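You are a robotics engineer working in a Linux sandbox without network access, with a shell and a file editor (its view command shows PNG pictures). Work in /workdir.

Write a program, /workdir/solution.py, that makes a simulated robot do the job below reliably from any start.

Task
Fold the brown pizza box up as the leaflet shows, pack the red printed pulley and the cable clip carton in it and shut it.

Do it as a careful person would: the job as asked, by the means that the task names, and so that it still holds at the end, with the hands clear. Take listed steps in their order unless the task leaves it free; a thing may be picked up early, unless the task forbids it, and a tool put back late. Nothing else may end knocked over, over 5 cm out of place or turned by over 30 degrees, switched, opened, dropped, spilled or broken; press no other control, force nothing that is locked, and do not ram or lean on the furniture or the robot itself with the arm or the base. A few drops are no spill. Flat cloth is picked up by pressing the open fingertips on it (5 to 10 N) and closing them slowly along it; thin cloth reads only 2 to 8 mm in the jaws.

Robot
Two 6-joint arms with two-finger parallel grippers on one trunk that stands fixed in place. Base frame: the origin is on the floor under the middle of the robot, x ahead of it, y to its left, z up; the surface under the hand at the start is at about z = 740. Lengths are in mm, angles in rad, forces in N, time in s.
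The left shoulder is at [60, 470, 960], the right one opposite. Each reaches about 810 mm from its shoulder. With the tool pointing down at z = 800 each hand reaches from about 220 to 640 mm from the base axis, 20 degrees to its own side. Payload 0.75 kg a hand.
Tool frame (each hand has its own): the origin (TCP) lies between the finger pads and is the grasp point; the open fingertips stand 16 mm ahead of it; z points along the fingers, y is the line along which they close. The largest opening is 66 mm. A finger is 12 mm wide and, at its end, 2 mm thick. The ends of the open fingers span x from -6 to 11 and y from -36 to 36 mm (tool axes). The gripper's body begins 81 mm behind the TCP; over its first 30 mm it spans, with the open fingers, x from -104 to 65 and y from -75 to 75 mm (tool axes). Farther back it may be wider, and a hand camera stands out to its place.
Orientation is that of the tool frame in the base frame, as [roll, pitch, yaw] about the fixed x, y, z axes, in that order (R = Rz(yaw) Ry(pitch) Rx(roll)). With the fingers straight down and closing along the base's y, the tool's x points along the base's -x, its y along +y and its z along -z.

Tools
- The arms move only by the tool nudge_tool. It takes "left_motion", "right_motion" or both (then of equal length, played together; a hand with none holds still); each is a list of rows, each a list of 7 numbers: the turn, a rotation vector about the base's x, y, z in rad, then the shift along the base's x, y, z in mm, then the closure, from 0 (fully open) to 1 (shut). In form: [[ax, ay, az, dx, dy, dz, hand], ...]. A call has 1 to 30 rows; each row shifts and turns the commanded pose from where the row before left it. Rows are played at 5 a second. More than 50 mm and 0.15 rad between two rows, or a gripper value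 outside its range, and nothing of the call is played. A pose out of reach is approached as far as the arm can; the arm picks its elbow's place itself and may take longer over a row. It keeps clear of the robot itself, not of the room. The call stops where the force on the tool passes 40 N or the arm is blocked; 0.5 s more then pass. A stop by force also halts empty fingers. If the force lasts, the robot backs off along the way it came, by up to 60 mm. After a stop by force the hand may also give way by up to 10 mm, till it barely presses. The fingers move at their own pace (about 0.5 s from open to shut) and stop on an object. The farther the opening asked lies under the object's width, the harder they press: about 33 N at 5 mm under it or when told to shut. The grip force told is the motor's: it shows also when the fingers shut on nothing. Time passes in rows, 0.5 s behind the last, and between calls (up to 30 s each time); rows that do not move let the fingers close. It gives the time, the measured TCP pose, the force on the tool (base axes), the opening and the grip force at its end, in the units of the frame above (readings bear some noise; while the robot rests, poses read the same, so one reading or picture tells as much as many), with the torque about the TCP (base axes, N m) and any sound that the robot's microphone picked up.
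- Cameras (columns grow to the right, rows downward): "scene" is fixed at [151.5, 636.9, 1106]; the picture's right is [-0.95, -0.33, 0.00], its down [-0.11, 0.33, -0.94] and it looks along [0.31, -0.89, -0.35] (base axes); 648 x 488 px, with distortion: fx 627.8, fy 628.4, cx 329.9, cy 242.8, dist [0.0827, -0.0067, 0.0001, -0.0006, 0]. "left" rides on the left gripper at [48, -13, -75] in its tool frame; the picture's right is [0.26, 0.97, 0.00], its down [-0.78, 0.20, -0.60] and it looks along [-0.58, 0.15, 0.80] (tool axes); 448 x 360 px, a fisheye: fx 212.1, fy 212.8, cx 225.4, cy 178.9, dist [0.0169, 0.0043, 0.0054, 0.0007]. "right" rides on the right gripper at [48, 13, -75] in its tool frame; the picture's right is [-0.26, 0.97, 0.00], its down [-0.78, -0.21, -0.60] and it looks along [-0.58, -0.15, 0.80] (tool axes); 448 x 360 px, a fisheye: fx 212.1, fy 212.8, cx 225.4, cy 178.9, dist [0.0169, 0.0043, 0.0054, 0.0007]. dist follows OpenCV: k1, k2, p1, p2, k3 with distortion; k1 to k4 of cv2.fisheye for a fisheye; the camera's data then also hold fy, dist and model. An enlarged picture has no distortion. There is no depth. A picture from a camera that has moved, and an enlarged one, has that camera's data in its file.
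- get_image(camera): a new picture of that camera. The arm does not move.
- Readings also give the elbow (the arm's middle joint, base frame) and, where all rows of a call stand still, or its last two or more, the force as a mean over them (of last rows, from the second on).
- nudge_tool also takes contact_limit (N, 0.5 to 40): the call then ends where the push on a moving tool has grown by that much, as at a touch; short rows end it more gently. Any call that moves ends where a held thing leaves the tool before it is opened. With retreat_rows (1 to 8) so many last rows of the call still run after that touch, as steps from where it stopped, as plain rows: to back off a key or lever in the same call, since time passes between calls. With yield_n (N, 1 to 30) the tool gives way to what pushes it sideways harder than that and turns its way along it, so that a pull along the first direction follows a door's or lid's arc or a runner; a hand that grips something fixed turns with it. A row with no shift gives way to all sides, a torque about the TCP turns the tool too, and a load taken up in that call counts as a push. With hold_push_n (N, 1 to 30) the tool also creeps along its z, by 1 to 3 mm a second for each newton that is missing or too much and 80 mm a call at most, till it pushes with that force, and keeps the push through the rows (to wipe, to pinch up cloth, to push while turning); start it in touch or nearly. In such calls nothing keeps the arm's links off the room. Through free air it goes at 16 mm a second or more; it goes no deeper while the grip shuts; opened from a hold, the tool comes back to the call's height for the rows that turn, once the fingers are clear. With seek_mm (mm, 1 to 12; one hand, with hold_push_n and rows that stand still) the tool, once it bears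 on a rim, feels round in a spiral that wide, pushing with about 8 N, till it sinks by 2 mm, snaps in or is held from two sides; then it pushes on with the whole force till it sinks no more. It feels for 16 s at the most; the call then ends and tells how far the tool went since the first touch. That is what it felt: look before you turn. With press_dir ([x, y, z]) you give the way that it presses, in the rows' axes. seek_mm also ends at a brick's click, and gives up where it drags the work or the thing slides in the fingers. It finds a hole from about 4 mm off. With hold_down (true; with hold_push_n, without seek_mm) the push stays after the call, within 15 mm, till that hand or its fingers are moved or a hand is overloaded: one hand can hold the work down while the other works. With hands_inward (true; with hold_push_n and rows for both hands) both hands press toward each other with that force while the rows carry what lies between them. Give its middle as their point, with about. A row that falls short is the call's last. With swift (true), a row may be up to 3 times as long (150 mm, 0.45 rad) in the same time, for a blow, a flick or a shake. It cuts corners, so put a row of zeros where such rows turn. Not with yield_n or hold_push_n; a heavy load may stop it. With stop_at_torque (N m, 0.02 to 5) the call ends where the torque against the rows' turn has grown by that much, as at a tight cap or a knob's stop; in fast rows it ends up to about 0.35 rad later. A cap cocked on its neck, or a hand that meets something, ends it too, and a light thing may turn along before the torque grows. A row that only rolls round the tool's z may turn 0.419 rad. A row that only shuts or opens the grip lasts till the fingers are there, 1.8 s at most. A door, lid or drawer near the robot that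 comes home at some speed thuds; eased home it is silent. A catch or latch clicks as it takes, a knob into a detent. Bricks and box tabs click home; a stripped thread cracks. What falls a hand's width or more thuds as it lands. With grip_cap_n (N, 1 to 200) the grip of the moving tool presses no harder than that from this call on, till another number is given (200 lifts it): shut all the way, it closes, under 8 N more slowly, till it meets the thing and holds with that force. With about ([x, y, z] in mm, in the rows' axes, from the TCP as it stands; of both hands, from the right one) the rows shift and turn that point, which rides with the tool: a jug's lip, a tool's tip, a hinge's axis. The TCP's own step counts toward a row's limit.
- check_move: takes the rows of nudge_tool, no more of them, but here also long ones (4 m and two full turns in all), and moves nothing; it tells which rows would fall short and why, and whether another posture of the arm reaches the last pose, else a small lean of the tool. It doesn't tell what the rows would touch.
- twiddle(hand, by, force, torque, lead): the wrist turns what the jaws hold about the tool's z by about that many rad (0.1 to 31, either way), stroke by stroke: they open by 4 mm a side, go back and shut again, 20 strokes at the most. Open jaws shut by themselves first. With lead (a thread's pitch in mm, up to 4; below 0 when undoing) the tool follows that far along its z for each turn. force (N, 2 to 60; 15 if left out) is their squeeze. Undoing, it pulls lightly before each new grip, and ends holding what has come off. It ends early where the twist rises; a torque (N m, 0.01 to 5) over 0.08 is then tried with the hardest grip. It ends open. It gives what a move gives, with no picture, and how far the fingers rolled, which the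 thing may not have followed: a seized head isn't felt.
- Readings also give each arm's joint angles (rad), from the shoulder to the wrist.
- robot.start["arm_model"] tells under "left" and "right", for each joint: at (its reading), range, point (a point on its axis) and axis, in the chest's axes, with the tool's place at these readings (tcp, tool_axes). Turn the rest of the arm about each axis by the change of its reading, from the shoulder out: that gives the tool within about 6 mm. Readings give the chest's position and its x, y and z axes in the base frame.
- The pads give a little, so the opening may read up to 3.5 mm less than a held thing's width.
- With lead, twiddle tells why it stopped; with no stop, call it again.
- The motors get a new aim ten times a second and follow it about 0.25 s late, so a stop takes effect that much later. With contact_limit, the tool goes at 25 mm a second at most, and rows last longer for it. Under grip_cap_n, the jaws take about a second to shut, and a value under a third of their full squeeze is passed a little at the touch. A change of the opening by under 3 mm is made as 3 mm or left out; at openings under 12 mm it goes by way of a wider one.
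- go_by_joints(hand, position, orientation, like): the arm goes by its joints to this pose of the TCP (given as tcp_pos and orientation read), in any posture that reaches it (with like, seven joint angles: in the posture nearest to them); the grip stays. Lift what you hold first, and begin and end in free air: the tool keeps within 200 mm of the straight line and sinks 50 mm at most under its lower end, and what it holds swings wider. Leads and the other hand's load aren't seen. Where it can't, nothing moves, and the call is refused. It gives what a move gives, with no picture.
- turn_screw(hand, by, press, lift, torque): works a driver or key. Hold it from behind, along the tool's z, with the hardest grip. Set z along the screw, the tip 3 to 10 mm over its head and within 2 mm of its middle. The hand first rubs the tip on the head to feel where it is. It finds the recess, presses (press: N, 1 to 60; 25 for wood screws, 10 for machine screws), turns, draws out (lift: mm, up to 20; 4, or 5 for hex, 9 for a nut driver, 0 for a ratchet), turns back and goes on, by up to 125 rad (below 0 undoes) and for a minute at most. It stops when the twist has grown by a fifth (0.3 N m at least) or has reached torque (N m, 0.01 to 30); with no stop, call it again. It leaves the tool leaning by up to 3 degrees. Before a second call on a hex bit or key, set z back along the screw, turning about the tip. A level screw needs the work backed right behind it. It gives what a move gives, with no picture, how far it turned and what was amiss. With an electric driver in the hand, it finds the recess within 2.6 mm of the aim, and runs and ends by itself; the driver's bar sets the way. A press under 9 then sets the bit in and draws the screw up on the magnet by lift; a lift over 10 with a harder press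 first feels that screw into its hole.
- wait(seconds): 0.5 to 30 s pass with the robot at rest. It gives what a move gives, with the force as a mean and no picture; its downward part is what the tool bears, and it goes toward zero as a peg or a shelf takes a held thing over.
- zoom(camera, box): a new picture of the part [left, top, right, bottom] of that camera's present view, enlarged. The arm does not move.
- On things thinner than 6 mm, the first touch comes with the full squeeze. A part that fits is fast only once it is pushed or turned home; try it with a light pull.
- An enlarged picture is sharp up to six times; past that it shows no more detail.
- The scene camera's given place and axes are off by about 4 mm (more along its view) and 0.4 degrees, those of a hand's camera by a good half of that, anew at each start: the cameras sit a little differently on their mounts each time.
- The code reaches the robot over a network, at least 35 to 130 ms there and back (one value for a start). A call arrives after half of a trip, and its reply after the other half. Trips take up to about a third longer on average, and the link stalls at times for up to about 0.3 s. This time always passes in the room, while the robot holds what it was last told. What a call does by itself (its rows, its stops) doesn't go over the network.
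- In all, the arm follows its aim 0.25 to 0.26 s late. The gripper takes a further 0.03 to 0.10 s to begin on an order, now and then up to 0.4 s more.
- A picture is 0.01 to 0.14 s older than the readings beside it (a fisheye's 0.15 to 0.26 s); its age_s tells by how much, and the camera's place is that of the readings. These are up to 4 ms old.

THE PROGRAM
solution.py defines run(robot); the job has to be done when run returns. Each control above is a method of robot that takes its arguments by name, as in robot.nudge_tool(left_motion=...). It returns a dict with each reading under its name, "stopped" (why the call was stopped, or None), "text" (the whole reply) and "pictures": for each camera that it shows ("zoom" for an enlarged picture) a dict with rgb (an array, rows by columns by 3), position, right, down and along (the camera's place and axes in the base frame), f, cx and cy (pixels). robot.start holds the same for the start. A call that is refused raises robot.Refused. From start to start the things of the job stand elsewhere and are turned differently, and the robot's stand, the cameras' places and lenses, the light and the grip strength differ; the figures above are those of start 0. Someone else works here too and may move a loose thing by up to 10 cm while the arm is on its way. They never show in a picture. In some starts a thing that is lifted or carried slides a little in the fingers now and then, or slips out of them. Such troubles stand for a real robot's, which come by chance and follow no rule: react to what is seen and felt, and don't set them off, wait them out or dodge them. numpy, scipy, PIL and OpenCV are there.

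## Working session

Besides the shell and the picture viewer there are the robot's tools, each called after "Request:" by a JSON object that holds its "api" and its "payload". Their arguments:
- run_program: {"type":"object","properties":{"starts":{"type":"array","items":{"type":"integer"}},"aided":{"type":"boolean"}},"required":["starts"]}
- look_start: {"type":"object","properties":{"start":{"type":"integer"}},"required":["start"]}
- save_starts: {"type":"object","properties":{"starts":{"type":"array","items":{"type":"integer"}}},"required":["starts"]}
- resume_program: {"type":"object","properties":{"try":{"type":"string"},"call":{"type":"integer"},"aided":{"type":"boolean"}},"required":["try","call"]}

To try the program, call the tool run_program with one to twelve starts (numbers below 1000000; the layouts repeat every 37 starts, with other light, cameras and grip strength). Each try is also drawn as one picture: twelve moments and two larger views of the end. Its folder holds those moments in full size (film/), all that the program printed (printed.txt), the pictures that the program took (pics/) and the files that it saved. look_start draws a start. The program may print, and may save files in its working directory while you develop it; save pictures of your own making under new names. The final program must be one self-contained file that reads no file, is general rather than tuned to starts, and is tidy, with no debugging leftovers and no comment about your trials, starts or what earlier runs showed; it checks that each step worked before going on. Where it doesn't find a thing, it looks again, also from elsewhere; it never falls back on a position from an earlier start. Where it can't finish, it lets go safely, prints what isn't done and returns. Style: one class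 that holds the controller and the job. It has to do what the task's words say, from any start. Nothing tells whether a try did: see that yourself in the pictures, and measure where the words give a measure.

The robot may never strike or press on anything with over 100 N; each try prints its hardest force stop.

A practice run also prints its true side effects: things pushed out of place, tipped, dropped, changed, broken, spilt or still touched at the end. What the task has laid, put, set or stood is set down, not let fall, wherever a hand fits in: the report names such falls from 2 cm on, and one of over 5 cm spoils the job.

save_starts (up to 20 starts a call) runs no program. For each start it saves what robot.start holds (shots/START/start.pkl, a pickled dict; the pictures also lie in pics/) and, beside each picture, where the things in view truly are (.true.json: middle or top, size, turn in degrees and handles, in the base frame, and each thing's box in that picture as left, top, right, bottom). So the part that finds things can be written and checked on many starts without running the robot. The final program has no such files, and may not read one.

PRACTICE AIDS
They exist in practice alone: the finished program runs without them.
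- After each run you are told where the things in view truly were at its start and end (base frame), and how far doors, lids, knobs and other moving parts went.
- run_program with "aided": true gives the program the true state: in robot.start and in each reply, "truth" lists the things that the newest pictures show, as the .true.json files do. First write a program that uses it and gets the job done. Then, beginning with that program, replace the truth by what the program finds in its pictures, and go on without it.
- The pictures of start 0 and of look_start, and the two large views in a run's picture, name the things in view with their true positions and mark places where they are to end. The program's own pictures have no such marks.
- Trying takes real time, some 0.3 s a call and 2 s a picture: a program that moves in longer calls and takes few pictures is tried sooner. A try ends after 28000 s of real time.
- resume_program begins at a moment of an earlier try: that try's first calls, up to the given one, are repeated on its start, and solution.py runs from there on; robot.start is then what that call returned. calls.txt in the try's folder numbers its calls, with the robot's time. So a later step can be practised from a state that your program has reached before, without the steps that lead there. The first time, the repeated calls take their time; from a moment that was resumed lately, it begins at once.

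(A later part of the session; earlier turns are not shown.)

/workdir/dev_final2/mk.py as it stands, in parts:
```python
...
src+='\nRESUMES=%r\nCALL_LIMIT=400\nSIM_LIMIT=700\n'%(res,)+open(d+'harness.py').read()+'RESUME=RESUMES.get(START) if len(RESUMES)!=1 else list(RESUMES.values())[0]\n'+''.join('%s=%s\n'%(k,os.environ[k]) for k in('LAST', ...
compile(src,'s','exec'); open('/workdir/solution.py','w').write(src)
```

```bash
cd /workdir; awk '/== step 13/,/== step 14/' runs/080_start103/log.txt | cut -c1-120; grep -n "item \|TROUBLE" runs/080_start103/log.txt | tail; cat runs/080_start103/printed.txt | tail -3 | cut -c1-200
```

```text
== step 13 pack the carton
#445 714s L tip[-173.8  176.1  160.1] lag[0.3 0.9 0.1] F[ 3.2  5.8 -1.5] w66 box[345 4 741] -86 nS=88.8 fS=88.8 nFE=89.6
#446 715s box[345 4 741] -86 nS=88.8 fS=88.8 nFE=89.6 fFE=89.6 nBE=85.7 fBE=98.5 FW=89.5 WT=82.6 IW=96.5
#447 pic left box[345 4 741] -86 nS=88.8 fS=88.8 nFE=89.6 fFE=89.6 nBE=85.7 fBE=98.5 FW=89.5 WT=82.6 IW=96.5
#448 716s R tip[201.7 160.6 161.8] lag[-3.7  3.3  1.8] F[-1.9  2.8  1.1] w66 box[345 4 741] -86 nS=88.8 fS=88.8 nFE=89.6
#449 717s box[345 4 741] -86 nS=88.8 fS=88.8 nFE=89.6 fFE=89.6 nBE=85.7 fBE=98.5 FW=89.5 WT=82.6 IW=96.5
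#450 pic right box[345 4 741] -86 nS=88.8 fS=88.8 nFE=89.6 fFE=89.6 nBE=85.7 fBE=98.5 FW=89.5 WT=82.6 IW=96.5
  item pulley 0.0 None ([360.0, 9.0, 751.0], -149.0, 0)
  item pulley 0.28 [357.6  19.3   0. ] ([360.0, 9.0, 751.0], -149.0, 0)
  item carton 0.67 [570.5 162.3  60. ] ([567.0, 163.0, 748.0], -27.0, 0)
  item carton 0.46 [572.  170.7  60. ] ([567.0, 163.0, 748.0], -27.0, 0)
  draw carton left [570.5 162.3  60. ] [520. 150.]
#451 720s L tip[-160.6  211.9   77.1] lag[-1.4  0.4  2.8] F[ 0.9 -0.3  1.7] w66 box[345 4 741] -86 nS=88.8 fS=88.8 nFE=8
#452 721s box[345 4 741] -86 nS=88.8 fS=88.8 nFE=89.6 fFE=89.6 nBE=85.7 fBE=98.5 FW=89.5 WT=82.6 IW=96.5
#453 pic left box[345 4 741] -86 nS=88.8 fS=88.8 nFE=89.6 fFE=89.6 nBE=85.7 fBE=98.5 FW=89.5 WT=82.6 IW=96.5
  item carton 0.69 [567.2 162.2  60. ] ([567.0, 163.0, 748.0], -27.0, 0)
#454 723s L tip[-143.   226.2   20.9] lag[ 0.8 -4.9 -6.1] F[-3.7 -5.4  1.8] w0 box[345 4 741] -86 nS=88.8 fS=88.8 nFE=89
#455 724s L tip[-141.4  227.9   19.7] lag[ 2.2 -3.4  0.4] F[-4.3 -5.8  8.6] w0 box[345 4 741] -86 nS=88.8 fS=88.8 nFE=89
#456 726s L tip[-141.3  228.1   19.9] lag[0.1 0.2 0.1] F[-1.5 -2.1  6.3] w0 box[345 4 741] -86 nS=88.8 fS=88.8 nFE=89.6 
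  touch l err 1.4
#457 728s L tip[-132.8  184.9   78.7] lag[ 0.9  1.4 -0.9] F[ 0.5  0.4 -3. ] w0 box[345 4 741] -86 nS=88.8 fS=88.8 nFE=89
#458 730s L tip[-144.1  166.3   81.1] lag[1.4 1.1 4.2] F[0.4 0.4 2.3] w66 box[345 4 741] -86 nS=88.8 fS=88.8 nFE=89.6 fF
#459 731s box[345 4 741] -86 nS=88.8 fS=88.8 nFE=89.6 fFE=89.6 nBE=85.7 fBE=98.5 FW=89.5 WT=82.6 IW=96.5
#460 pic left box[345 4 741] -86 nS=88.8 fS=88.8 nFE=89.6 fFE=89.6 nBE=85.7 fBE=98.5 FW=89.5 WT=82.6 IW=96.5
  item carton 0.82 [524.7 150.8  57.8] ([525.0, 151.0, 748.0], -31.0, 0)
#461 732s L tip[-149.1  171.3   78.2] lag[-2.3  1.1  1.2] F[-0.2 -0.2  1. ] w66 box[345 4 741] -86 nS=88.8 fS=88.8 nFE=8
#462 733s box[345 4 741] -86 nS=88.8 fS=88.8 nFE=89.6 fFE=89.6 nBE=85.7 fBE=98.5 FW=89.5 WT=82.6 IW=96.5
#463 pic left box[345 4 741] -86 nS=88.8 fS=88.8 nFE=89.6 fFE=89.6 nBE=85.7 fBE=98.5 FW=89.5 WT=82.6 IW=96.5
  item carton 0.82 [524.8 151.   57.8] ([525.0, 151.0, 748.0], -31.0, 0)
#464 735s L tip[-137.2  185.2   24.8] lag[-2.7 -3.1 -3.2] F[-1.3 -2.3  1.2] w66 box[345 4 741] -86 nS=88.8 fS=88.8 nFE=8
#465 736s L tip[-135.   187.1    2.9] lag[-0.6 -1.1 -2.1] F[-2.9 -5.4  1.5] w66 box[345 4 741] -86 nS=88.8 fS=88.8 nFE=8
#466 739s L tip[-133.9  189.1    2.8] lag[ 0.5  0.8 -2.2] F[-0.3  0.3  2. ] w41 box[345 4 741] -86 nS=88.8 fS=88.8 nFE=8
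#467 742s L tip[  5.4 -44.2  78.4] lag[ 5.4 -2.1  3.4] F[-4.9 -3.2 -0.3] w41 box[345 4 741] -86 nS=88.8 fS=88.8 fFE=89.6
#468 744s L tip[  1.  -41.8  18.8] lag[0.9 0.2 0.8] F[0.6 1.6 1.4] w41 box[345 4 741] -86 nS=88.8 fS=88.8 nFE=89.6 fFE=8
#469 746s L tip[ -0.1 -41.5   6.3] lag[-0.1  0.5  0.7] F[ 2.   0.2 11. ] w41 box[345 3 741] -86 nS=88.8 fS=88.8 nFE=89.6
#470 749s L tip[  2.1 -40.1 106.1] lag[ 2.2  2.  -3.9] F[ 0.8  1.1 -3.7] w66 box[345 4 741] -86 nS=88.8 fS=88.8 fFE=89.6
#471 750s box[345 4 741] -86 nS=88.8 fS=88.8 fFE=89.6 nBE=85.7 fBE=98.5 FW=89.5 WT=82.6 IW=96.5 BW=40.8 LID=15.7 nW=101.
#472 pic left box[345 4 741] -86 nS=88.8 fS=88.8 fFE=89.6 nBE=85.7 fBE=98.5 FW=89.5 WT=82.6 IW=96.5 BW=40.8 LID=15.7 nW=
  item carton 0.88 [302.    8.3   3. ] ([304.0, 8.0, 751.0], -86.0, 0)
#473 752s L tip[-175.3  178.3  162.7] lag[-1.1  3.1  2.8] F[ 3.1  5.2 -0.4] w66 box[345 4 741] -86 nS=88.8 fS=88.8 nFE=8
== mark s14 call 473
== step 14 shut the lid
9:  item pulley 0.0 None ([360.0, 9.0, 751.0], -149.0, 0)
10:  item pulley 0.28 [357.6  19.3   0. ] ([360.0, 9.0, 751.0], -149.0, 0)
11:  item carton 0.67 [570.5 162.3  60. ] ([567.0, 163.0, 748.0], -27.0, 0)
12:  item carton 0.46 [572.  170.7  60. ] ([567.0, 163.0, 748.0], -27.0, 0)
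17:  item carton 0.69 [567.2 162.2  60. ] ([567.0, 163.0, 748.0], -27.0, 0)
26:  item carton 0.82 [524.7 150.8  57.8] ([525.0, 151.0, 748.0], -31.0, 0)
30:  item carton 0.82 [524.8 151.   57.8] ([525.0, 151.0, 748.0], -31.0, 0)
40:  item carton 0.88 [302.    8.3   3. ] ([304.0, 8.0, 751.0], -86.0, 0)
```

```bash
cd /workdir/dev; cat p1_head.py p2_motion.py p3_vision.py p4_job.py p5_pack.py p6_run.py > ../solution.py; cd ..; cp solution.py final_081.py; rm -rf dev_final2; cp -r dev dev_final2
awk 'length>120{print FILENAME": "FNR}' solution.py; wc -l solution.py; python3 -m pyflakes solution.py 2>&1 | head; python3 - <<'E'
import ast,re
s=open('/workdir/solution.py').read(); t=ast.parse(s)
names=[n.name for n in ast.walk(t) if isinstance(n,(ast.FunctionDef,ast.ClassDef))]+[x.id for n in t.body if isinstance(n,ast.Assign) for tg in n.targets for x in ast.walk(tg) if isinstance(x,ast.Name)]
print('unused:',[n for n in set(names) if len(re.findall(r'\b'+n+r'\b',s))<2])
print('truth' in s, 'open(' in s, 'while ' in re.sub(r'""".*?"""','',s,flags=re.S))
E
cd dev; python3 dry.py S | cut -c1-160
```

```text
1533 solution.py
python3.13: No module named pyflakes
unused: ['__init__']
False False False
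(387, 10, 13) calls 345 time 535 8d42b9ff
```

Request:
{"api": "run_program", "payload": {"starts": [32,33,34,35,36,140,57,59,61,62,63,64]}}

```text
start 32: the program ran to its end; ended at 668 s after 434 calls; force stops 0; side effects: none; picture: runs/081_start32/film.png
truly, at the start (base frame, mm): brown pizza box middle [381.0, 11.0, 741.0], turned 149.0 degrees; red printed pulley middle [595.0, 209.0, 748.0], turned -84.0 degrees; brown pizza box inside top [380.0, 10.0, 743.0], turned 149.0 degrees; cable clip carton middle [557.0, -85.0, 748.0], turned 70.0 degrees; brown pizza box right front ear middle [349.0, 162.0, 741.0], turned to -0.0 degrees (shut 90.0, open 0.0); brown pizza box inner wall middle [467.0, 154.0, 741.0], turned to -0.0 degrees (shut 90.0, open 0.0); brown pizza box wall top middle [453.0, 130.0, 741.0], turned to -0.0 degrees (shut 90.0, open 0.0); brown pizza box front wall middle [439.0, 106.0, 741.0], turned to -0.0 degrees (shut 90.0, open 0.0); brown pizza box right side middle [290.0, 66.0, 741.0], turned to 0.0 degrees (shut 90.0, open 0.0); brown pizza box back wall middle [323.0, -84.0, 741.0], turned to -0.0 degrees (shut 90.0, open 0.0); brown pizza box right back ear middle [233.0, -28.0, 741.0], turned to 0.0 degrees (shut 90.0, open 0.0); brown pizza box left front ear middle [530.0, 52.0, 741.0], turned to -0.0 degrees (shut 90.0, open 0.0); red scrap tray middle [505.0, 395.0, 754.0], turned -90.0 degrees; brown pizza box lid middle [268.0, -175.0, 741.0], turned to -0.0 degrees (shut 90.0, open 0.0); brown pizza box right lid wing middle [184.0, -127.0, 741.0], turned to 0.0 degrees (shut 90.0, open 0.0); brown pizza box left back ear middle [414.0, -139.0, 741.0], turned to 0.0 degrees (shut 90.0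, open 0.0)
truly, at the end (base frame, mm): brown pizza box middle [381.0, 69.0, 741.0], turned -180.0 degrees; brown pizza box inside top [381.0, 67.0, 743.0], turned -180.0 degrees; brown pizza box wall top middle [381.0, 152.0, 791.0], turned to 82.2 degrees (shut 90.0, open 0.0); brown pizza box back wall middle [381.0, -19.0, 766.0], turned to 87.5 degrees (shut 90.0, open 0.0); brown pizza box front wall middle [381.0, 156.0, 766.0], turned to 89.5 degrees (shut 90.0, open 0.0); brown pizza box lid flap middle [381.0, 144.0, 771.0], turned to 87.3 degrees (shut 90.0, open 0.0); brown pizza box inner wall middle [381.0, 149.0, 767.0], turned to 96.9 degrees (shut 90.0, open 0.0); brown pizza box lid middle [381.0, 62.0, 791.0], turned to 92.3 degrees (shut 90.0, open 0.0); brown pizza box left side middle [463.0, 69.0, 766.0], turned to 89.2 degrees (shut 90.0, open 0.0); brown pizza box right lid wing middle [307.0, 65.0, 772.0], turned to 100.6 degrees (shut 90.0, open 0.0); brown pizza box right side middle [299.0, 69.0, 766.0], turned to 89.2 degrees (shut 90.0, open 0.0); white carrying handle middle [325.0, -445.0, 790.0], turned 0.0 degrees; red scrap tray middle [505.0, 395.0, 754.0], turned -90.0 degrees; grey handle holder middle [325.0, -445.0, 750.0], turned -90.0 degrees; black thumb nut middle [490.0, 538.0, 804.0], turned -90.0 degrees; teal caddy middle [495.0, -491.0, 757.0], turned -90.0 degrees
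truly, parts that move: brown pizza box right front ear turns from 90 (shut) to 0 (open) degrees: -0 at the start, -7.2 to 139.2 on the way, 89.6 at the end; brown pizza box inner wall turns from 90 (shut) to 0 (open) degrees: -0 at the start, -0 to 99.6 on the way, 96.9 at the end; brown pizza box wall top turns from 90 (shut) to 0 (open) degrees: -0 at the start, -0 to 97.4 on the way, 82.2 at the end; brown pizza box front wall turns from 90 (shut) to 0 (open) degrees: -0 at the start, -0 to 90.5 on the way, 89.5 at the end; brown pizza box right side turns from 90 (shut) to 0 (open) degrees: 0 at the start, 0 to 138 on the way, 89.2 at the end; brown pizza box back wall turns from 90 (shut) to 0 (open) degrees: -0 at the start, -0.4 to 90.6 on the way, 87.5 at the end; brown pizza box right back ear turns from 90 (shut) to 0 (open) degrees: 0 at the start, -7.2 to 156.4 on the way, 89.6 at the end; brown pizza box left front ear turns from 90 (shut) to 0 (open) degrees: -0 at the start, -2.9 to 132.9 on the way, 89.6 at the end
The box is folded, packed and shut.

start 33: the program ran to its end; ended at 705 s after 427 calls; force stops 0; side effects: none; picture: runs/081_start33/film.png
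truly, at the start (base frame, mm): brown pizza box middle [365.0, 28.0, 741.0], turned 166.0 degrees; red printed pulley middle [561.0, 223.0, 748.0], turned -67.0 degrees; brown pizza box inside top [364.0, 26.0, 743.0], turned 166.0 degrees; cable clip carton middle [576.0, 82.0, 748.0], turned -6.0 degrees; brown pizza box back wall middle [339.0, -80.0, 741.0], turned to -0.0 degrees (shut 90.0, open 0.0); brown pizza box lid middle [314.0, -184.0, 741.0], turned to 0.0 degrees (shut 90.0, open 0.0); brown pizza box left back ear middle [442.0, -105.0, 741.0], turned to 0.0 degrees (shut 90.0, open 0.0); brown pizza box left lid wing middle [406.0, -209.0, 741.0], turned to 0.0 degrees (shut 90.0, open 0.0); brown pizza box right back ear middle [236.0, -55.0, 741.0], turned to 0.0 degrees (shut 90.0, open 0.0); brown pizza box right lid wing middle [220.0, -164.0, 741.0], turned to 0.0 degrees (shut 90.0, open 0.0); brown pizza box lid flap middle [290.0, -282.0, 741.0], turned to 0.0 degrees (shut 90.0, open 0.0); brown pizza box left side middle [468.0, 3.0, 741.0], turned to 0.0 degrees (shut 90.0, open 0.0); brown pizza box right side middle [262.0, 53.0, 741.0], turned to 0.0 degrees (shut 90.0, open 0.0); red scrap tray middle [455.0, 395.0, 754.0], turned -90.0 degrees; brown pizza box inner wall middle [404.0, 190.0, 741.0], turned to 0.0 degrees (shut 90.0, open 0.0); black thumb nut middle [440.0, 538.0, 804.0], turned -90.0 degrees
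truly, at the end (base frame, mm): brown pizza box middle [381.0, 76.0, 741.0], turned -178.0 degrees; brown pizza box inside top [381.0, 75.0, 743.0], turned -178.0 degrees; brown pizza box wall top middle [378.0, 160.0, 791.0], turned to 81.7 degrees (shut 90.0, open 0.0); brown pizza box back wall middle [383.0, -11.0, 766.0], turned to 87.6 degrees (shut 90.0, open 0.0); brown pizza box front wall middle [378.0, 163.0, 766.0], turned to 89.5 degrees (shut 90.0, open 0.0); brown pizza box inner wall middle [378.0, 156.0, 767.0], turned to 97.4 degrees (shut 90.0, open 0.0); brown pizza box lid flap middle [378.0, 152.0, 768.0], turned to 86.5 degrees (shut 90.0, open 0.0); brown pizza box lid middle [381.0, 69.0, 789.0], turned to 93.2 degrees (shut 90.0, open 0.0); brown pizza box left side middle [462.0, 79.0, 766.0], turned to 89.5 degrees (shut 90.0, open 0.0); brown pizza box right lid wing middle [308.0, 70.0, 771.0], turned to 102.3 degrees (shut 90.0, open 0.0); red scrap tray middle [455.0, 395.0, 754.0], turned -90.0 degrees; brown pizza box right side middle [299.0, 74.0, 766.0], turned to 89.5 degrees (shut 90.0, open 0.0); white carrying handle middle [275.0, -445.0, 790.0], turned 0.0 degrees; grey handle holder middle [275.0, -445.0, 750.0], turned -90.0 degrees; black thumb nut middle [440.0, 538.0, 804.0], turned -90.0 degrees; teal caddy middle [445.0, -491.0, 757.0], turned -90.0 degrees
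truly, parts that move: brown pizza box back wall turns from 90 (shut) to 0 (open) degrees: -0 at the start, -0.1 to 90.6 on the way, 87.6 at the end; brown pizza box lid turns from 90 (shut) to 0 (open) degrees: 0 at the start, -1.3 to 93.2 on the way, 93.2 at the end; brown pizza box left back ear turns from 90 (shut) to 0 (open) degrees: 0 at the start, -1.7 to 157.5 on the way, 90 at the end; brown pizza box left lid wing turns from 90 (shut) to 0 (open) degrees: 0 at the start, 0 to 168.3 on the way, 99.4 at the end; brown pizza box right back ear turns from 90 (shut) to 0 (open) degrees: 0 at the start, -5.5 to 155.5 on the way, 89.8 at the end; brown pizza box right lid wing turns from 90 (shut) to 0 (open) degrees: 0 at the start, 0 to 172 on the way, 102.3 at the end; brown pizza box lid flap turns from 90 (shut) to 0 (open) degrees: 0 at the start, 0 to 127.8 on the way, 86.5 at the end; brown pizza box left side turns from 90 (shut) to 0 (open) degrees: 0 at the start, 0 to 135.2 on the way, 89.5 at the end
The box is folded, packed and shut.

start 34: the program ran to its end; ended at 647 s after 415 calls; force stops 0; side effects: none; picture: runs/081_start34/film.png
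truly, at the start (base frame, mm): brown pizza box middle [372.0, 25.0, 741.0], turned 179.0 degrees; red printed pulley middle [580.0, 9.0, 748.0], turned -146.0 degrees; brown pizza box inside top [372.0, 23.0, 743.0], turned 179.0 degrees; cable clip carton middle [587.0, -130.0, 748.0], turned -113.0 degrees; brown pizza box lid middle [367.0, -193.0, 741.0], turned to 0.0 degrees (shut 90.0, open 0.0); brown pizza box lid flap middle [365.0, -294.0, 741.0], turned to 0.0 degrees (shut 90.0, open 0.0); brown pizza box right lid wing middle [271.0, -194.0, 741.0], turned to 0.0 degrees (shut 90.0, open 0.0); brown pizza box front wall middle [374.0, 136.0, 741.0], turned to -0.0 degrees (shut 90.0, open 0.0); brown pizza box wall top middle [375.0, 164.0, 741.0], turned to -0.0 degrees (shut 90.0, open 0.0); brown pizza box left lid wing middle [463.0, -198.0, 741.0], turned to 0.0 degrees (shut 90.0, open 0.0); brown pizza box right front ear middle [268.0, 139.0, 741.0], turned to -0.0 degrees (shut 90.0, open 0.0); brown pizza box inner wall middle [375.0, 191.0, 741.0], turned to 0.0 degrees (shut 90.0, open 0.0); brown pizza box back wall middle [369.0, -87.0, 741.0], turned to -0.0 degrees (shut 90.0, open 0.0); brown pizza box right side middle [265.0, 27.0, 741.0], turned to 0.0 degrees (shut 90.0, open 0.0); brown pizza box right back ear middle [263.0, -84.0, 741.0], turned to 0.0 degrees (shut 90.0, open 0.0); brown pizza box left front ear middle [480.0, 135.0, 741.0], turned to -0.0 degrees (shut 90.0, open 0.0)
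truly, at the end (base frame, mm): brown pizza box wall top middle [376.0, 153.0, 791.0], turned to 82.7 degrees (shut 90.0, open 0.0); brown pizza box back wall middle [375.0, -18.0, 766.0], turned to 87.7 degrees (shut 90.0, open 0.0); brown pizza box front wall middle [376.0, 156.0, 766.0], turned to 89.5 degrees (shut 90.0, open 0.0); brown pizza box lid flap middle [376.0, 145.0, 771.0], turned to 87.7 degrees (shut 90.0, open 0.0); brown pizza box inner wall middle [376.0, 149.0, 767.0], turned to 96.4 degrees (shut 90.0, open 0.0); red scrap tray middle [455.0, 345.0, 754.0], turned -90.0 degrees; brown pizza box lid middle [375.0, 63.0, 791.0], turned to 92.0 degrees (shut 90.0, open 0.0); brown pizza box left side middle [457.0, 69.0, 766.0], turned to 89.2 degrees (shut 90.0, open 0.0); brown pizza box right lid wing middle [302.0, 66.0, 772.0], turned to 100.3 degrees (shut 90.0, open 0.0); brown pizza box right side middle [293.0, 70.0, 766.0], turned to 89.2 degrees (shut 90.0, open 0.0); black thumb nut middle [440.0, 488.0, 804.0], turned -90.0 degrees; white carrying handle middle [275.0, -495.0, 790.0], turned 0.0 degrees; big white gear middle [440.0, 550.0, 808.0], turned -90.0 degrees; grey handle holder middle [275.0, -495.0, 750.0], turned -90.0 degrees; green bearing cover middle [440.0, 550.0, 791.0], turned -90.0 degrees; new drive shaft middle [440.0, 550.0, 790.0], turned -90.0 degrees
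truly, parts that move: brown pizza box lid turns from 90 (shut) to 0 (open) degrees: 0 at the start, -1.2 to 92 on the way, 92 at the end; brown pizza box lid flap turns from 90 (shut) to 0 (open) degrees: 0 at the start, 0 to 124.2 on the way, 87.7 at the end; brown pizza box right lid wing turns from 90 (shut) to 0 (open) degrees: 0 at the start, 0 to 169.4 on the way, 100.3 at the end; brown pizza box front wall turns from 90 (shut) to 0 (open) degrees: -0 at the start, -0.5 to 90.5 on the way, 89.5 at the end; brown pizza box wall top turns from 90 (shut) to 0 (open) degrees: -0 at the start, -0 to 97.4 on the way, 82.7 at the end; brown pizza box left lid wing turns from 90 (shut) to 0 (open) degrees: 0 at the start, 0 to 169.2 on the way, 100.1 at the end; brown pizza box right front ear turns from 90 (shut) to 0 (open) degrees: -0 at the start, -7.5 to 134.4 on the way, 89.6 at the end; brown pizza box inner wall turns from 90 (shut) to 0 (open) degrees: 0 at the start, 0 to 99.8 on the way, 96.4 at the end
The box is folded, packed and shut.

start 35: the program ran to its end; ended at 684 s after 424 calls; force stops 0; side effects: none; picture: runs/081_start35/film.png
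truly, at the start (base frame, mm): brown pizza box middle [345.0, 66.0, 741.0], turned -176.0 degrees; red printed pulley middle [608.0, 54.0, 748.0], turned 65.0 degrees; brown pizza box inside top [345.0, 65.0, 743.0], turned -176.0 degrees; cable clip carton middle [555.0, -80.0, 748.0], turned -155.0 degrees; brown pizza box front wall middle [336.0, 177.0, 741.0], turned to -0.0 degrees (shut 90.0, open 0.0); brown pizza box wall top middle [334.0, 205.0, 741.0], turned to -0.0 degrees (shut 90.0, open 0.0); brown pizza box inner wall middle [332.0, 233.0, 741.0], turned to 0.0 degrees (shut 90.0, open 0.0); brown pizza box right front ear middle [231.0, 171.0, 741.0], turned to -0.0 degrees (shut 90.0, open 0.0); brown pizza box right side middle [239.0, 59.0, 741.0], turned to 0.0 degrees (shut 90.0, open 0.0); brown pizza box left front ear middle [442.0, 187.0, 741.0], turned to -0.0 degrees (shut 90.0, open 0.0); brown pizza box lid middle [361.0, -150.0, 741.0], turned to 0.0 degrees (shut 90.0, open 0.0); brown pizza box back wall middle [353.0, -44.0, 741.0], turned to -0.0 degrees (shut 90.0, open 0.0); brown pizza box left side middle [451.0, 74.0, 741.0], turned to 0.0 degrees (shut 90.0, open 0.0); brown pizza box right lid wing middle [265.0, -161.0, 741.0], turned to 0.0 degrees (shut 90.0, open 0.0); brown pizza box right back ear middle [247.0, -52.0, 741.0], turned to 0.0 degrees (shut 90.0, open 0.0); brown pizza box left lid wing middle [457.0, -146.0, 741.0], turned to 0.0 degrees (shut 90.0, open 0.0)
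truly, at the end (base frame, mm): brown pizza box middle [372.0, 73.0, 741.0], turned 180.0 degrees; brown pizza box wall top middle [373.0, 157.0, 791.0], turned to 88.7 degrees (shut 90.0, open 0.0); brown pizza box back wall middle [372.0, -14.0, 766.0], turned to 87.5 degrees (shut 90.0, open 0.0); brown pizza box right back ear middle [318.0, -9.0, 766.0], turned to 90.1 degrees (shut 90.0, open 0.0); brown pizza box front wall middle [373.0, 160.0, 766.0], turned to 89.4 degrees (shut 90.0, open 0.0); brown pizza box lid flap middle [373.0, 149.0, 771.0], turned to 87.3 degrees (shut 90.0, open 0.0); brown pizza box inner wall middle [373.0, 153.0, 766.0], turned to 90.4 degrees (shut 90.0, open 0.0); brown pizza box lid middle [372.0, 66.0, 791.0], turned to 92.3 degrees (shut 90.0, open 0.0); red scrap tray middle [455.0, 345.0, 754.0], turned -90.0 degrees; brown pizza box right lid wing middle [299.0, 70.0, 772.0], turned to 101.6 degrees (shut 90.0, open 0.0); brown pizza box left side middle [454.0, 73.0, 766.0], turned to 89.2 degrees (shut 90.0, open 0.0); brown pizza box right side middle [291.0, 74.0, 766.0], turned to 89.2 degrees (shut 90.0, open 0.0); black thumb nut middle [440.0, 488.0, 804.0], turned -90.0 degrees; white carrying handle middle [275.0, -495.0, 790.0], turned 0.0 degrees; big white gear middle [440.0, 550.0, 808.0], turned -90.0 degrees; green bearing cover middle [440.0, 550.0, 791.0], turned -90.0 degrees
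truly, parts that move: brown pizza box front wall turns from 90 (shut) to 0 (open) degrees: -0 at the start, -0.7 to 90.5 on the way, 89.4 at the end; brown pizza box wall top turns from 90 (shut) to 0 (open) degrees: -0 at the start, -0 to 97.3 on the way, 88.7 at the end; brown pizza box inner wall turns from 90 (shut) to 0 (open) degrees: 0 at the start, 0 to 100.5 on the way, 90.4 at the end; brown pizza box right front ear turns from 90 (shut) to 0 (open) degrees: -0 at the start, -10.2 to 134.9 on the way, 89.6 at the end; brown pizza box right side turns from 90 (shut) to 0 (open) degrees: 0 at the start, 0 to 139.5 on the way, 89.2 at the end; brown pizza box left front ear turns from 90 (shut) to 0 (open) degrees: -0 at the start, -4.2 to 136.6 on the way, 89.6 at the end; brown pizza box lid turns from 90 (shut) to 0 (open) degrees: 0 at the start, -1.1 to 92.3 on the way, 92.3 at the end; brown pizza box back wall turns from 90 (shut) to 0 (open) degrees: -0 at the start, -0.5 to 90.6 on the way, 87.5 at the end
The box is folded, packed and shut.

start 36: the program ran to its end; ended at 698 s after 421 calls; force stops 0; side effects: none; picture: runs/081_start36/film.png
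truly, at the start (base frame, mm): brown pizza box middle [362.0, -8.0, 741.0], turned -165.0 degrees; red printed pulley middle [537.0, 145.0, 748.0], turned -156.0 degrees; brown pizza box inside top [363.0, -9.0, 743.0], turned -165.0 degrees; cable clip carton middle [579.0, -31.0, 748.0], turned 86.0 degrees; brown pizza box right back ear middle [288.0, -142.0, 741.0], turned to 0.0 degrees (shut 90.0, open 0.0); brown pizza box wall top middle [326.0, 127.0, 741.0], turned to -0.0 degrees (shut 90.0, open 0.0); brown pizza box inner wall middle [319.0, 153.0, 741.0], turned to 0.0 degrees (shut 90.0, open 0.0); brown pizza box front wall middle [334.0, 100.0, 741.0], turned to -0.0 degrees (shut 90.0, open 0.0); brown pizza box back wall middle [391.0, -115.0, 741.0], turned to -0.0 degrees (shut 90.0, open 0.0); brown pizza box right lid wing middle [326.0, -246.0, 741.0], turned to 0.0 degrees (shut 90.0, open 0.0); brown pizza box lid middle [418.0, -218.0, 741.0], turned to 0.0 degrees (shut 90.0, open 0.0); brown pizza box left front ear middle [436.0, 128.0, 741.0], turned to -0.0 degrees (shut 90.0, open 0.0); brown pizza box right side middle [260.0, -35.0, 741.0], turned to 0.0 degrees (shut 90.0, open 0.0); brown pizza box right front ear middle [231.0, 73.0, 741.0], turned to -0.0 degrees (shut 90.0, open 0.0); brown pizza box left back ear middle [493.0, -87.0, 741.0], turned to 0.0 degrees (shut 90.0, open 0.0); brown pizza box left side middle [465.0, 20.0, 741.0], turned to 0.0 degrees (shut 90.0, open 0.0)
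truly, at the end (base frame, mm): brown pizza box middle [381.0, 68.0, 741.0], turned 179.0 degrees; brown pizza box wall top middle [382.0, 152.0, 791.0], turned to 82.2 degrees (shut 90.0, open 0.0); brown pizza box back wall middle [380.0, -19.0, 766.0], turned to 87.6 degrees (shut 90.0, open 0.0); brown pizza box front wall middle [382.0, 155.0, 766.0], turned to 89.5 degrees (shut 90.0, open 0.0); brown pizza box lid flap middle [382.0, 144.0, 771.0], turned to 87.5 degrees (shut 90.0, open 0.0); brown pizza box inner wall middle [382.0, 148.0, 767.0], turned to 96.9 degrees (shut 90.0, open 0.0); red scrap tray middle [455.0, 345.0, 754.0], turned -90.0 degrees; brown pizza box lid middle [381.0, 61.0, 791.0], turned to 92.1 degrees (shut 90.0, open 0.0); brown pizza box right lid wing middle [308.0, 66.0, 772.0], turned to 101.5 degrees (shut 90.0, open 0.0); brown pizza box left side middle [463.0, 68.0, 766.0], turned to 89.2 degrees (shut 90.0, open 0.0); brown pizza box right side middle [299.0, 69.0, 766.0], turned to 89.2 degrees (shut 90.0, open 0.0); black thumb nut middle [440.0, 488.0, 804.0], turned -90.0 degrees; white carrying handle middle [275.0, -495.0, 790.0], turned 0.0 degrees; big white gear middle [440.0, 550.0, 808.0], turned -90.0 degrees; grey handle holder middle [275.0, -495.0, 750.0], turned -90.0 degrees; green bearing cover middle [440.0, 550.0, 791.0], turned -90.0 degrees
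truly, parts that move: brown pizza box right back ear turns from 90 (shut) to 0 (open) degrees: 0 at the start, -9.4 to 152.2 on the way, 89.7 at the end; brown pizza box wall top turns from 90 (shut) to 0 (open) degrees: -0 at the start, -0 to 97.2 on the way, 82.2 at the end; brown pizza box inner wall turns from 90 (shut) to 0 (open) degrees: 0 at the start, 0 to 99.8 on the way, 96.9 at the end; brown pizza box front wall turns from 90 (shut) to 0 (open) degrees: -0 at the start, -1.3 to 90.5 on the way, 89.5 at the end; brown pizza box back wall turns from 90 (shut) to 0 (open) degrees: -0 at the start, -0.8 to 90.5 on the way, 87.6 at the end; brown pizza box right lid wing turns from 90 (shut) to 0 (open) degrees: 0 at the start, 0 to 171.2 on the way, 101.5 at the end; brown pizza box lid turns from 90 (shut) to 0 (open) degrees: 0 at the start, -0.1 to 92.1 on the way, 92.1 at the end; brown pizza box left front ear turns from 90 (shut) to 0 (open) degrees: -0 at the start, -3.7 to 134.2 on the way, 89.6 at the end
The box is folded, packed and shut.

start 140: the program ran to its end; ended at 751 s after 460 calls; force stops 0; side effects: none; picture: runs/081_start140/film.png
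truly, at the start (base frame, mm): brown pizza box middle [408.0, -165.0, 741.0], turned 143.0 degrees; red printed pulley middle [526.0, 84.0, 748.0], turned -151.0 degrees; brown pizza box inside top [407.0, -167.0, 743.0], turned 143.0 degrees; cable clip carton middle [448.0, 89.0, 748.0], turned 80.0 degrees; brown pizza box back wall middle [341.0, -254.0, 741.0], turned to -0.0 degrees (shut 90.0, open 0.0); brown pizza box right back ear middle [257.0, -190.0, 741.0], turned to 0.0 degrees (shut 90.0, open 0.0); brown pizza box right side middle [323.0, -102.0, 741.0], turned to 0.0 degrees (shut 90.0, open 0.0); brown pizza box left back ear middle [426.0, -317.0, 741.0], turned to 0.0 degrees (shut 90.0, open 0.0); brown pizza box left side middle [493.0, -229.0, 741.0], turned to 0.0 degrees (shut 90.0, open 0.0); brown pizza box lid middle [277.0, -339.0, 741.0], turned to 0.0 degrees (shut 90.0, open 0.0); brown pizza box front wall middle [475.0, -76.0, 741.0], turned to -0.0 degrees (shut 90.0, open 0.0); brown pizza box right lid wing middle [199.0, -284.0, 741.0], turned to 0.0 degrees (shut 90.0, open 0.0); brown pizza box left lid wing middle [352.0, -399.0, 741.0], turned to 0.0 degrees (shut 90.0, open 0.0); brown pizza box right front ear middle [391.0, -12.0, 741.0], turned to -0.0 degrees (shut 90.0, open 0.0); brown pizza box wall top middle [491.0, -54.0, 741.0], turned to -0.0 degrees (shut 90.0, open 0.0); brown pizza box left front ear middle [560.0, -139.0, 741.0], turned to -0.0 degrees (shut 90.0, open 0.0)
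truly, at the end (base frame, mm): brown pizza box middle [347.0, 1.0, 741.0], turned 93.0 degrees; red printed pulley middle [367.0, 6.0, 751.0], turned -155.0 degrees; brown pizza box inside top [345.0, 1.0, 743.0], turned 93.0 degrees; cable clip carton middle [307.0, 3.0, 751.0], turned 93.0 degrees; brown pizza box lid flap middle [142.0, -8.0, 927.0], turned to 60.2 degrees (shut 90.0, open 0.0); brown pizza box right lid wing middle [188.0, 69.0, 855.0], turned to 98.1 degrees (shut 90.0, open 0.0); brown pizza box left lid wing middle [195.0, -81.0, 855.0], turned to 96.3 degrees (shut 90.0, open 0.0); brown pizza box lid middle [178.0, -6.0, 841.0], turned to 15.3 degrees (shut 90.0, open 0.0); brown pizza box left back ear middle [269.0, -57.0, 767.0], turned to 96.9 degrees (shut 90.0, open 0.0); brown pizza box right back ear middle [262.0, 52.0, 767.0], turned to 91.1 degrees (shut 90.0, open 0.0); brown pizza box wall top middle [430.0, 5.0, 791.0], turned to 80.5 degrees (shut 90.0, open 0.0); brown pizza box back wall middle [242.0, -3.0, 758.0], turned to 40.8 degrees (shut 90.0, open 0.0); brown pizza box right side middle [343.0, 83.0, 766.0], turned to 88.7 degrees (shut 90.0, open 0.0); brown pizza box left side middle [351.0, -81.0, 766.0], turned to 88.7 degrees (shut 90.0, open 0.0); brown pizza box inner wall middle [426.0, 5.0, 767.0], turned to 98.5 degrees (shut 90.0, open 0.0); brown pizza box front wall middle [434.0, 5.0, 766.0], turned to 89.5 degrees (shut 90.0, open 0.0)
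truly, parts that move: brown pizza box back wall turns from 90 (shut) to 0 (open) degrees: -0 at the start, -0.7 to 90.6 on the way, 40.8 at the end; brown pizza box right back ear turns from 90 (shut) to 0 (open) degrees: 0 at the start, -12 to 153.2 on the way, 91.1 at the end; brown pizza box right side turns from 90 (shut) to 0 (open) degrees: 0 at the start, 0 to 140.3 on the way, 88.7 at the end; brown pizza box left back ear turns from 90 (shut) to 0 (open) degrees: 0 at the start, -2.6 to 162.8 on the way, 96.9 at the end; brown pizza box left side turns from 90 (shut) to 0 (open) degrees: 0 at the start, 0 to 135.7 on the way, 88.7 at the end; brown pizza box lid turns from 90 (shut) to 0 (open) degrees: 0 at the start, -1.1 to 34.8 on the way, 15.3 at the end; brown pizza box front wall turns from 90 (shut) to 0 (open) degrees: -0 at the start, -3.1 to 90.5 on the way, 89.5 at the end; brown pizza box right lid wing turns from 90 (shut) to 0 (open) degrees: 0 at the start, 0 to 165.4 on the way, 98.1 at the end
Trouble in trying to pack the carton: the left hand can't reach [335.  36. 874.]
Trouble in trying to pack the carton: the box is nowhere to be seen
Trouble in trying to pack the carton: the box is nowhere to be seen
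Trouble in trying to pack the carton: the box is nowhere to be seen
Trouble in trying to pack the carton: the box is nowhere to be seen
Not done: pack the carton, shut the lid

start 57: the program ran to its end; ended at 662 s after 419 calls; force stops 0; side effects: none; picture: runs/081_start57/film.png
truly, at the start (base frame, mm): brown pizza box middle [359.0, -18.0, 741.0], turned 158.0 degrees; red printed pulley middle [576.0, 35.0, 748.0], turned -116.0 degrees; brown pizza box inside top [359.0, -20.0, 743.0], turned 158.0 degrees; cable clip carton middle [514.0, -199.0, 748.0], turned 158.0 degrees; brown pizza box back wall middle [318.0, -121.0, 741.0], turned to -0.0 degrees (shut 90.0, open 0.0); brown pizza box left back ear middle [417.0, -160.0, 741.0], turned to 0.0 degrees (shut 90.0, open 0.0); brown pizza box lid middle [278.0, -220.0, 741.0], turned to 0.0 degrees (shut 90.0, open 0.0); brown pizza box right front ear middle [303.0, 126.0, 741.0], turned to -0.0 degrees (shut 90.0, open 0.0); brown pizza box front wall middle [401.0, 85.0, 741.0], turned to -0.0 degrees (shut 90.0, open 0.0); brown pizza box wall top middle [411.0, 111.0, 741.0], turned to -0.0 degrees (shut 90.0, open 0.0); brown pizza box right back ear middle [220.0, -81.0, 741.0], turned to 0.0 degrees (shut 90.0, open 0.0); brown pizza box left lid wing middle [366.0, -258.0, 741.0], turned to 0.0 degrees (shut 90.0, open 0.0); brown pizza box inner wall middle [421.0, 137.0, 741.0], turned to 0.0 degrees (shut 90.0, open 0.0); brown pizza box right side middle [261.0, 22.0, 741.0], turned to 0.0 degrees (shut 90.0, open 0.0); brown pizza box right lid wing middle [188.0, -187.0, 741.0], turned to 0.0 degrees (shut 90.0, open 0.0); brown pizza box left side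 middle [458.0, -58.0, 741.0], turned to 0.0 degrees (shut 90.0, open 0.0)
truly, at the end (base frame, mm): brown pizza box middle [375.0, 77.0, 741.0], turned 180.0 degrees; brown pizza box wall top middle [375.0, 160.0, 791.0], turned to 82.7 degrees (shut 90.0, open 0.0); brown pizza box back wall middle [374.0, -11.0, 766.0], turned to 87.5 degrees (shut 90.0, open 0.0); brown pizza box lid flap middle [375.0, 152.0, 772.0], turned to 87.6 degrees (shut 90.0, open 0.0); brown pizza box front wall middle [375.0, 163.0, 766.0], turned to 89.5 degrees (shut 90.0, open 0.0); brown pizza box right back ear middle [320.0, -6.0, 766.0], turned to 90.2 degrees (shut 90.0, open 0.0); brown pizza box inner wall middle [375.0, 156.0, 767.0], turned to 96.4 degrees (shut 90.0, open 0.0); red scrap tray middle [455.0, 295.0, 754.0], turned -90.0 degrees; brown pizza box lid middle [375.0, 70.0, 791.0], turned to 92.0 degrees (shut 90.0, open 0.0); black thumb nut middle [440.0, 438.0, 804.0], turned -90.0 degrees; brown pizza box left side middle [456.0, 76.0, 766.0], turned to 89.2 degrees (shut 90.0, open 0.0); brown pizza box right lid wing middle [301.0, 74.0, 772.0], turned to 101.1 degrees (shut 90.0, open 0.0); brown pizza box right side middle [293.0, 77.0, 766.0], turned to 89.2 degrees (shut 90.0, open 0.0); big white gear middle [440.0, 500.0, 808.0], turned -90.0 degrees; green bearing cover middle [440.0, 500.0, 791.0], turned -90.0 degrees; new drive shaft middle [440.0, 500.0, 790.0], turned -90.0 degrees
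truly, parts that move: brown pizza box back wall turns from 90 (shut) to 0 (open) degrees: -0 at the start, -0.5 to 90.6 on the way, 87.5 at the end; brown pizza box left back ear turns from 90 (shut) to 0 (open) degrees: 0 at the start, -1.8 to 152.6 on the way, 90.2 at the end; brown pizza box lid turns from 90 (shut) to 0 (open) degrees: 0 at the start, -1 to 92.1 on the way, 92 at the end; brown pizza box right front ear turns from 90 (shut) to 0 (open) degrees: -0 at the start, -10.4 to 137.5 on the way, 89.6 at the end; brown pizza box front wall turns from 90 (shut) to 0 (open) degrees: -0 at the start, -2.5 to 90.5 on the way, 89.5 at the end; brown pizza box wall top turns from 90 (shut) to 0 (open) degrees: -0 at the start, -0.2 to 97.4 on the way, 82.7 at the end; brown pizza box right back ear turns from 90 (shut) to 0 (open) degrees: 0 at the start, -10.3 to 158.7 on the way, 90.2 at the end; brown pizza box left lid wing turns from 90 (shut) to 0 (open) degrees: 0 at the start, 0 to 168.2 on the way, 99.4 at the end
The box is folded, packed and shut.

start 59: the program ran to its end; ended at 662 s after 425 calls; force stops 0; side effects: none; picture: runs/081_start59/film.png
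truly, at the start (base frame, mm): brown pizza box middle [437.0, 10.0, 741.0], turned 163.0 degrees; red printed pulley middle [650.0, 167.0, 748.0], turned -97.0 degrees; brown pizza box inside top [437.0, 8.0, 743.0], turned 163.0 degrees; cable clip carton middle [591.0, -132.0, 748.0], turned 83.0 degrees; brown pizza box lid middle [375.0, -198.0, 741.0], turned to 0.0 degrees (shut 90.0, open 0.0); brown pizza box right front ear middle [368.0, 148.0, 741.0], turned to -0.0 degrees (shut 90.0, open 0.0); brown pizza box right lid wing middle [282.0, -174.0, 741.0], turned to 0.0 degrees (shut 90.0, open 0.0); brown pizza box back wall middle [405.0, -97.0, 741.0], turned to -0.0 degrees (shut 90.0, open 0.0); brown pizza box left lid wing middle [466.0, -229.0, 741.0], turned to 0.0 degrees (shut 90.0, open 0.0); brown pizza box lid flap middle [346.0, -296.0, 741.0], turned to 0.0 degrees (shut 90.0, open 0.0); brown pizza box wall top middle [477.0, 143.0, 741.0], turned to -0.0 degrees (shut 90.0, open 0.0); brown pizza box inner wall middle [485.0, 169.0, 741.0], turned to 0.0 degrees (shut 90.0, open 0.0); brown pizza box front wall middle [469.0, 116.0, 741.0], turned to -0.0 degrees (shut 90.0, open 0.0); brown pizza box right back ear middle [304.0, -66.0, 741.0], turned to 0.0 degrees (shut 90.0, open 0.0); brown pizza box left back ear middle [507.0, -127.0, 741.0], turned to 0.0 degrees (shut 90.0, open 0.0); brown pizza box right side middle [335.0, 40.0, 741.0], turned to 0.0 degrees (shut 90.0, open 0.0)
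truly, at the end (base frame, mm): brown pizza box wall top middle [375.0, 154.0, 791.0], turned to 82.2 degrees (shut 90.0, open 0.0); brown pizza box back wall middle [370.0, -17.0, 766.0], turned to 87.7 degrees (shut 90.0, open 0.0); brown pizza box front wall middle [375.0, 157.0, 766.0], turned to 89.5 degrees (shut 90.0, open 0.0); brown pizza box lid flap middle [375.0, 145.0, 771.0], turned to 87.6 degrees (shut 90.0, open 0.0); brown pizza box inner wall middle [375.0, 150.0, 767.0], turned to 96.9 degrees (shut 90.0, open 0.0); brown pizza box lid middle [372.0, 63.0, 791.0], turned to 92.1 degrees (shut 90.0, open 0.0); red scrap tray middle [505.0, 345.0, 754.0], turned -90.0 degrees; brown pizza box right lid wing middle [300.0, 69.0, 772.0], turned to 102.4 degrees (shut 90.0, open 0.0); brown pizza box left side middle [454.0, 68.0, 766.0], turned to 89.2 degrees (shut 90.0, open 0.0); brown pizza box right side middle [291.0, 73.0, 766.0], turned to 89.2 degrees (shut 90.0, open 0.0); black thumb nut middle [490.0, 488.0, 804.0], turned -90.0 degrees; white carrying handle middle [325.0, -495.0, 790.0], turned 0.0 degrees; grey handle holder middle [325.0, -495.0, 750.0], turned -90.0 degrees; big white gear middle [490.0, 550.0, 808.0], turned -90.0 degrees; green bearing cover middle [490.0, 550.0, 791.0], turned -90.0 degrees; leaflet middle [770.0, -183.0, 873.0], turned -92.0 degrees
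truly, parts that move: brown pizza box lid turns from 90 (shut) to 0 (open) degrees: 0 at the start, -1.1 to 92.1 on the way, 92.1 at the end; brown pizza box right front ear turns from 90 (shut) to 0 (open) degrees: -0 at the start, -10.9 to 137.1 on the way, 89.6 at the end; brown pizza box right lid wing turns from 90 (shut) to 0 (open) degrees: 0 at the start, -0.1 to 172 on the way, 102.4 at the end; brown pizza box back wall turns from 90 (shut) to 0 (open) degrees: -0 at the start, -0.6 to 90.7 on the way, 87.7 at the end; brown pizza box left lid wing turns from 90 (shut) to 0 (open) degrees: 0 at the start, 0 to 172 on the way, 102.1 at the end; brown pizza box lid flap turns from 90 (shut) to 0 (open) degrees: 0 at the start, 0 to 124.2 on the way, 87.6 at the end; brown pizza box wall top turns from 90 (shut) to 0 (open) degrees: -0 at the start, -0 to 97.4 on the way, 82.2 at the end; brown pizza box inner wall turns from 90 (shut) to 0 (open) degrees: 0 at the start, 0 to 100.3 on the way, 96.9 at the end
The box is folded, packed and shut.

start 61: the program ran to its end; ended at 663 s after 427 calls; force stops 0; side effects: none; picture: runs/081_start61/film.png
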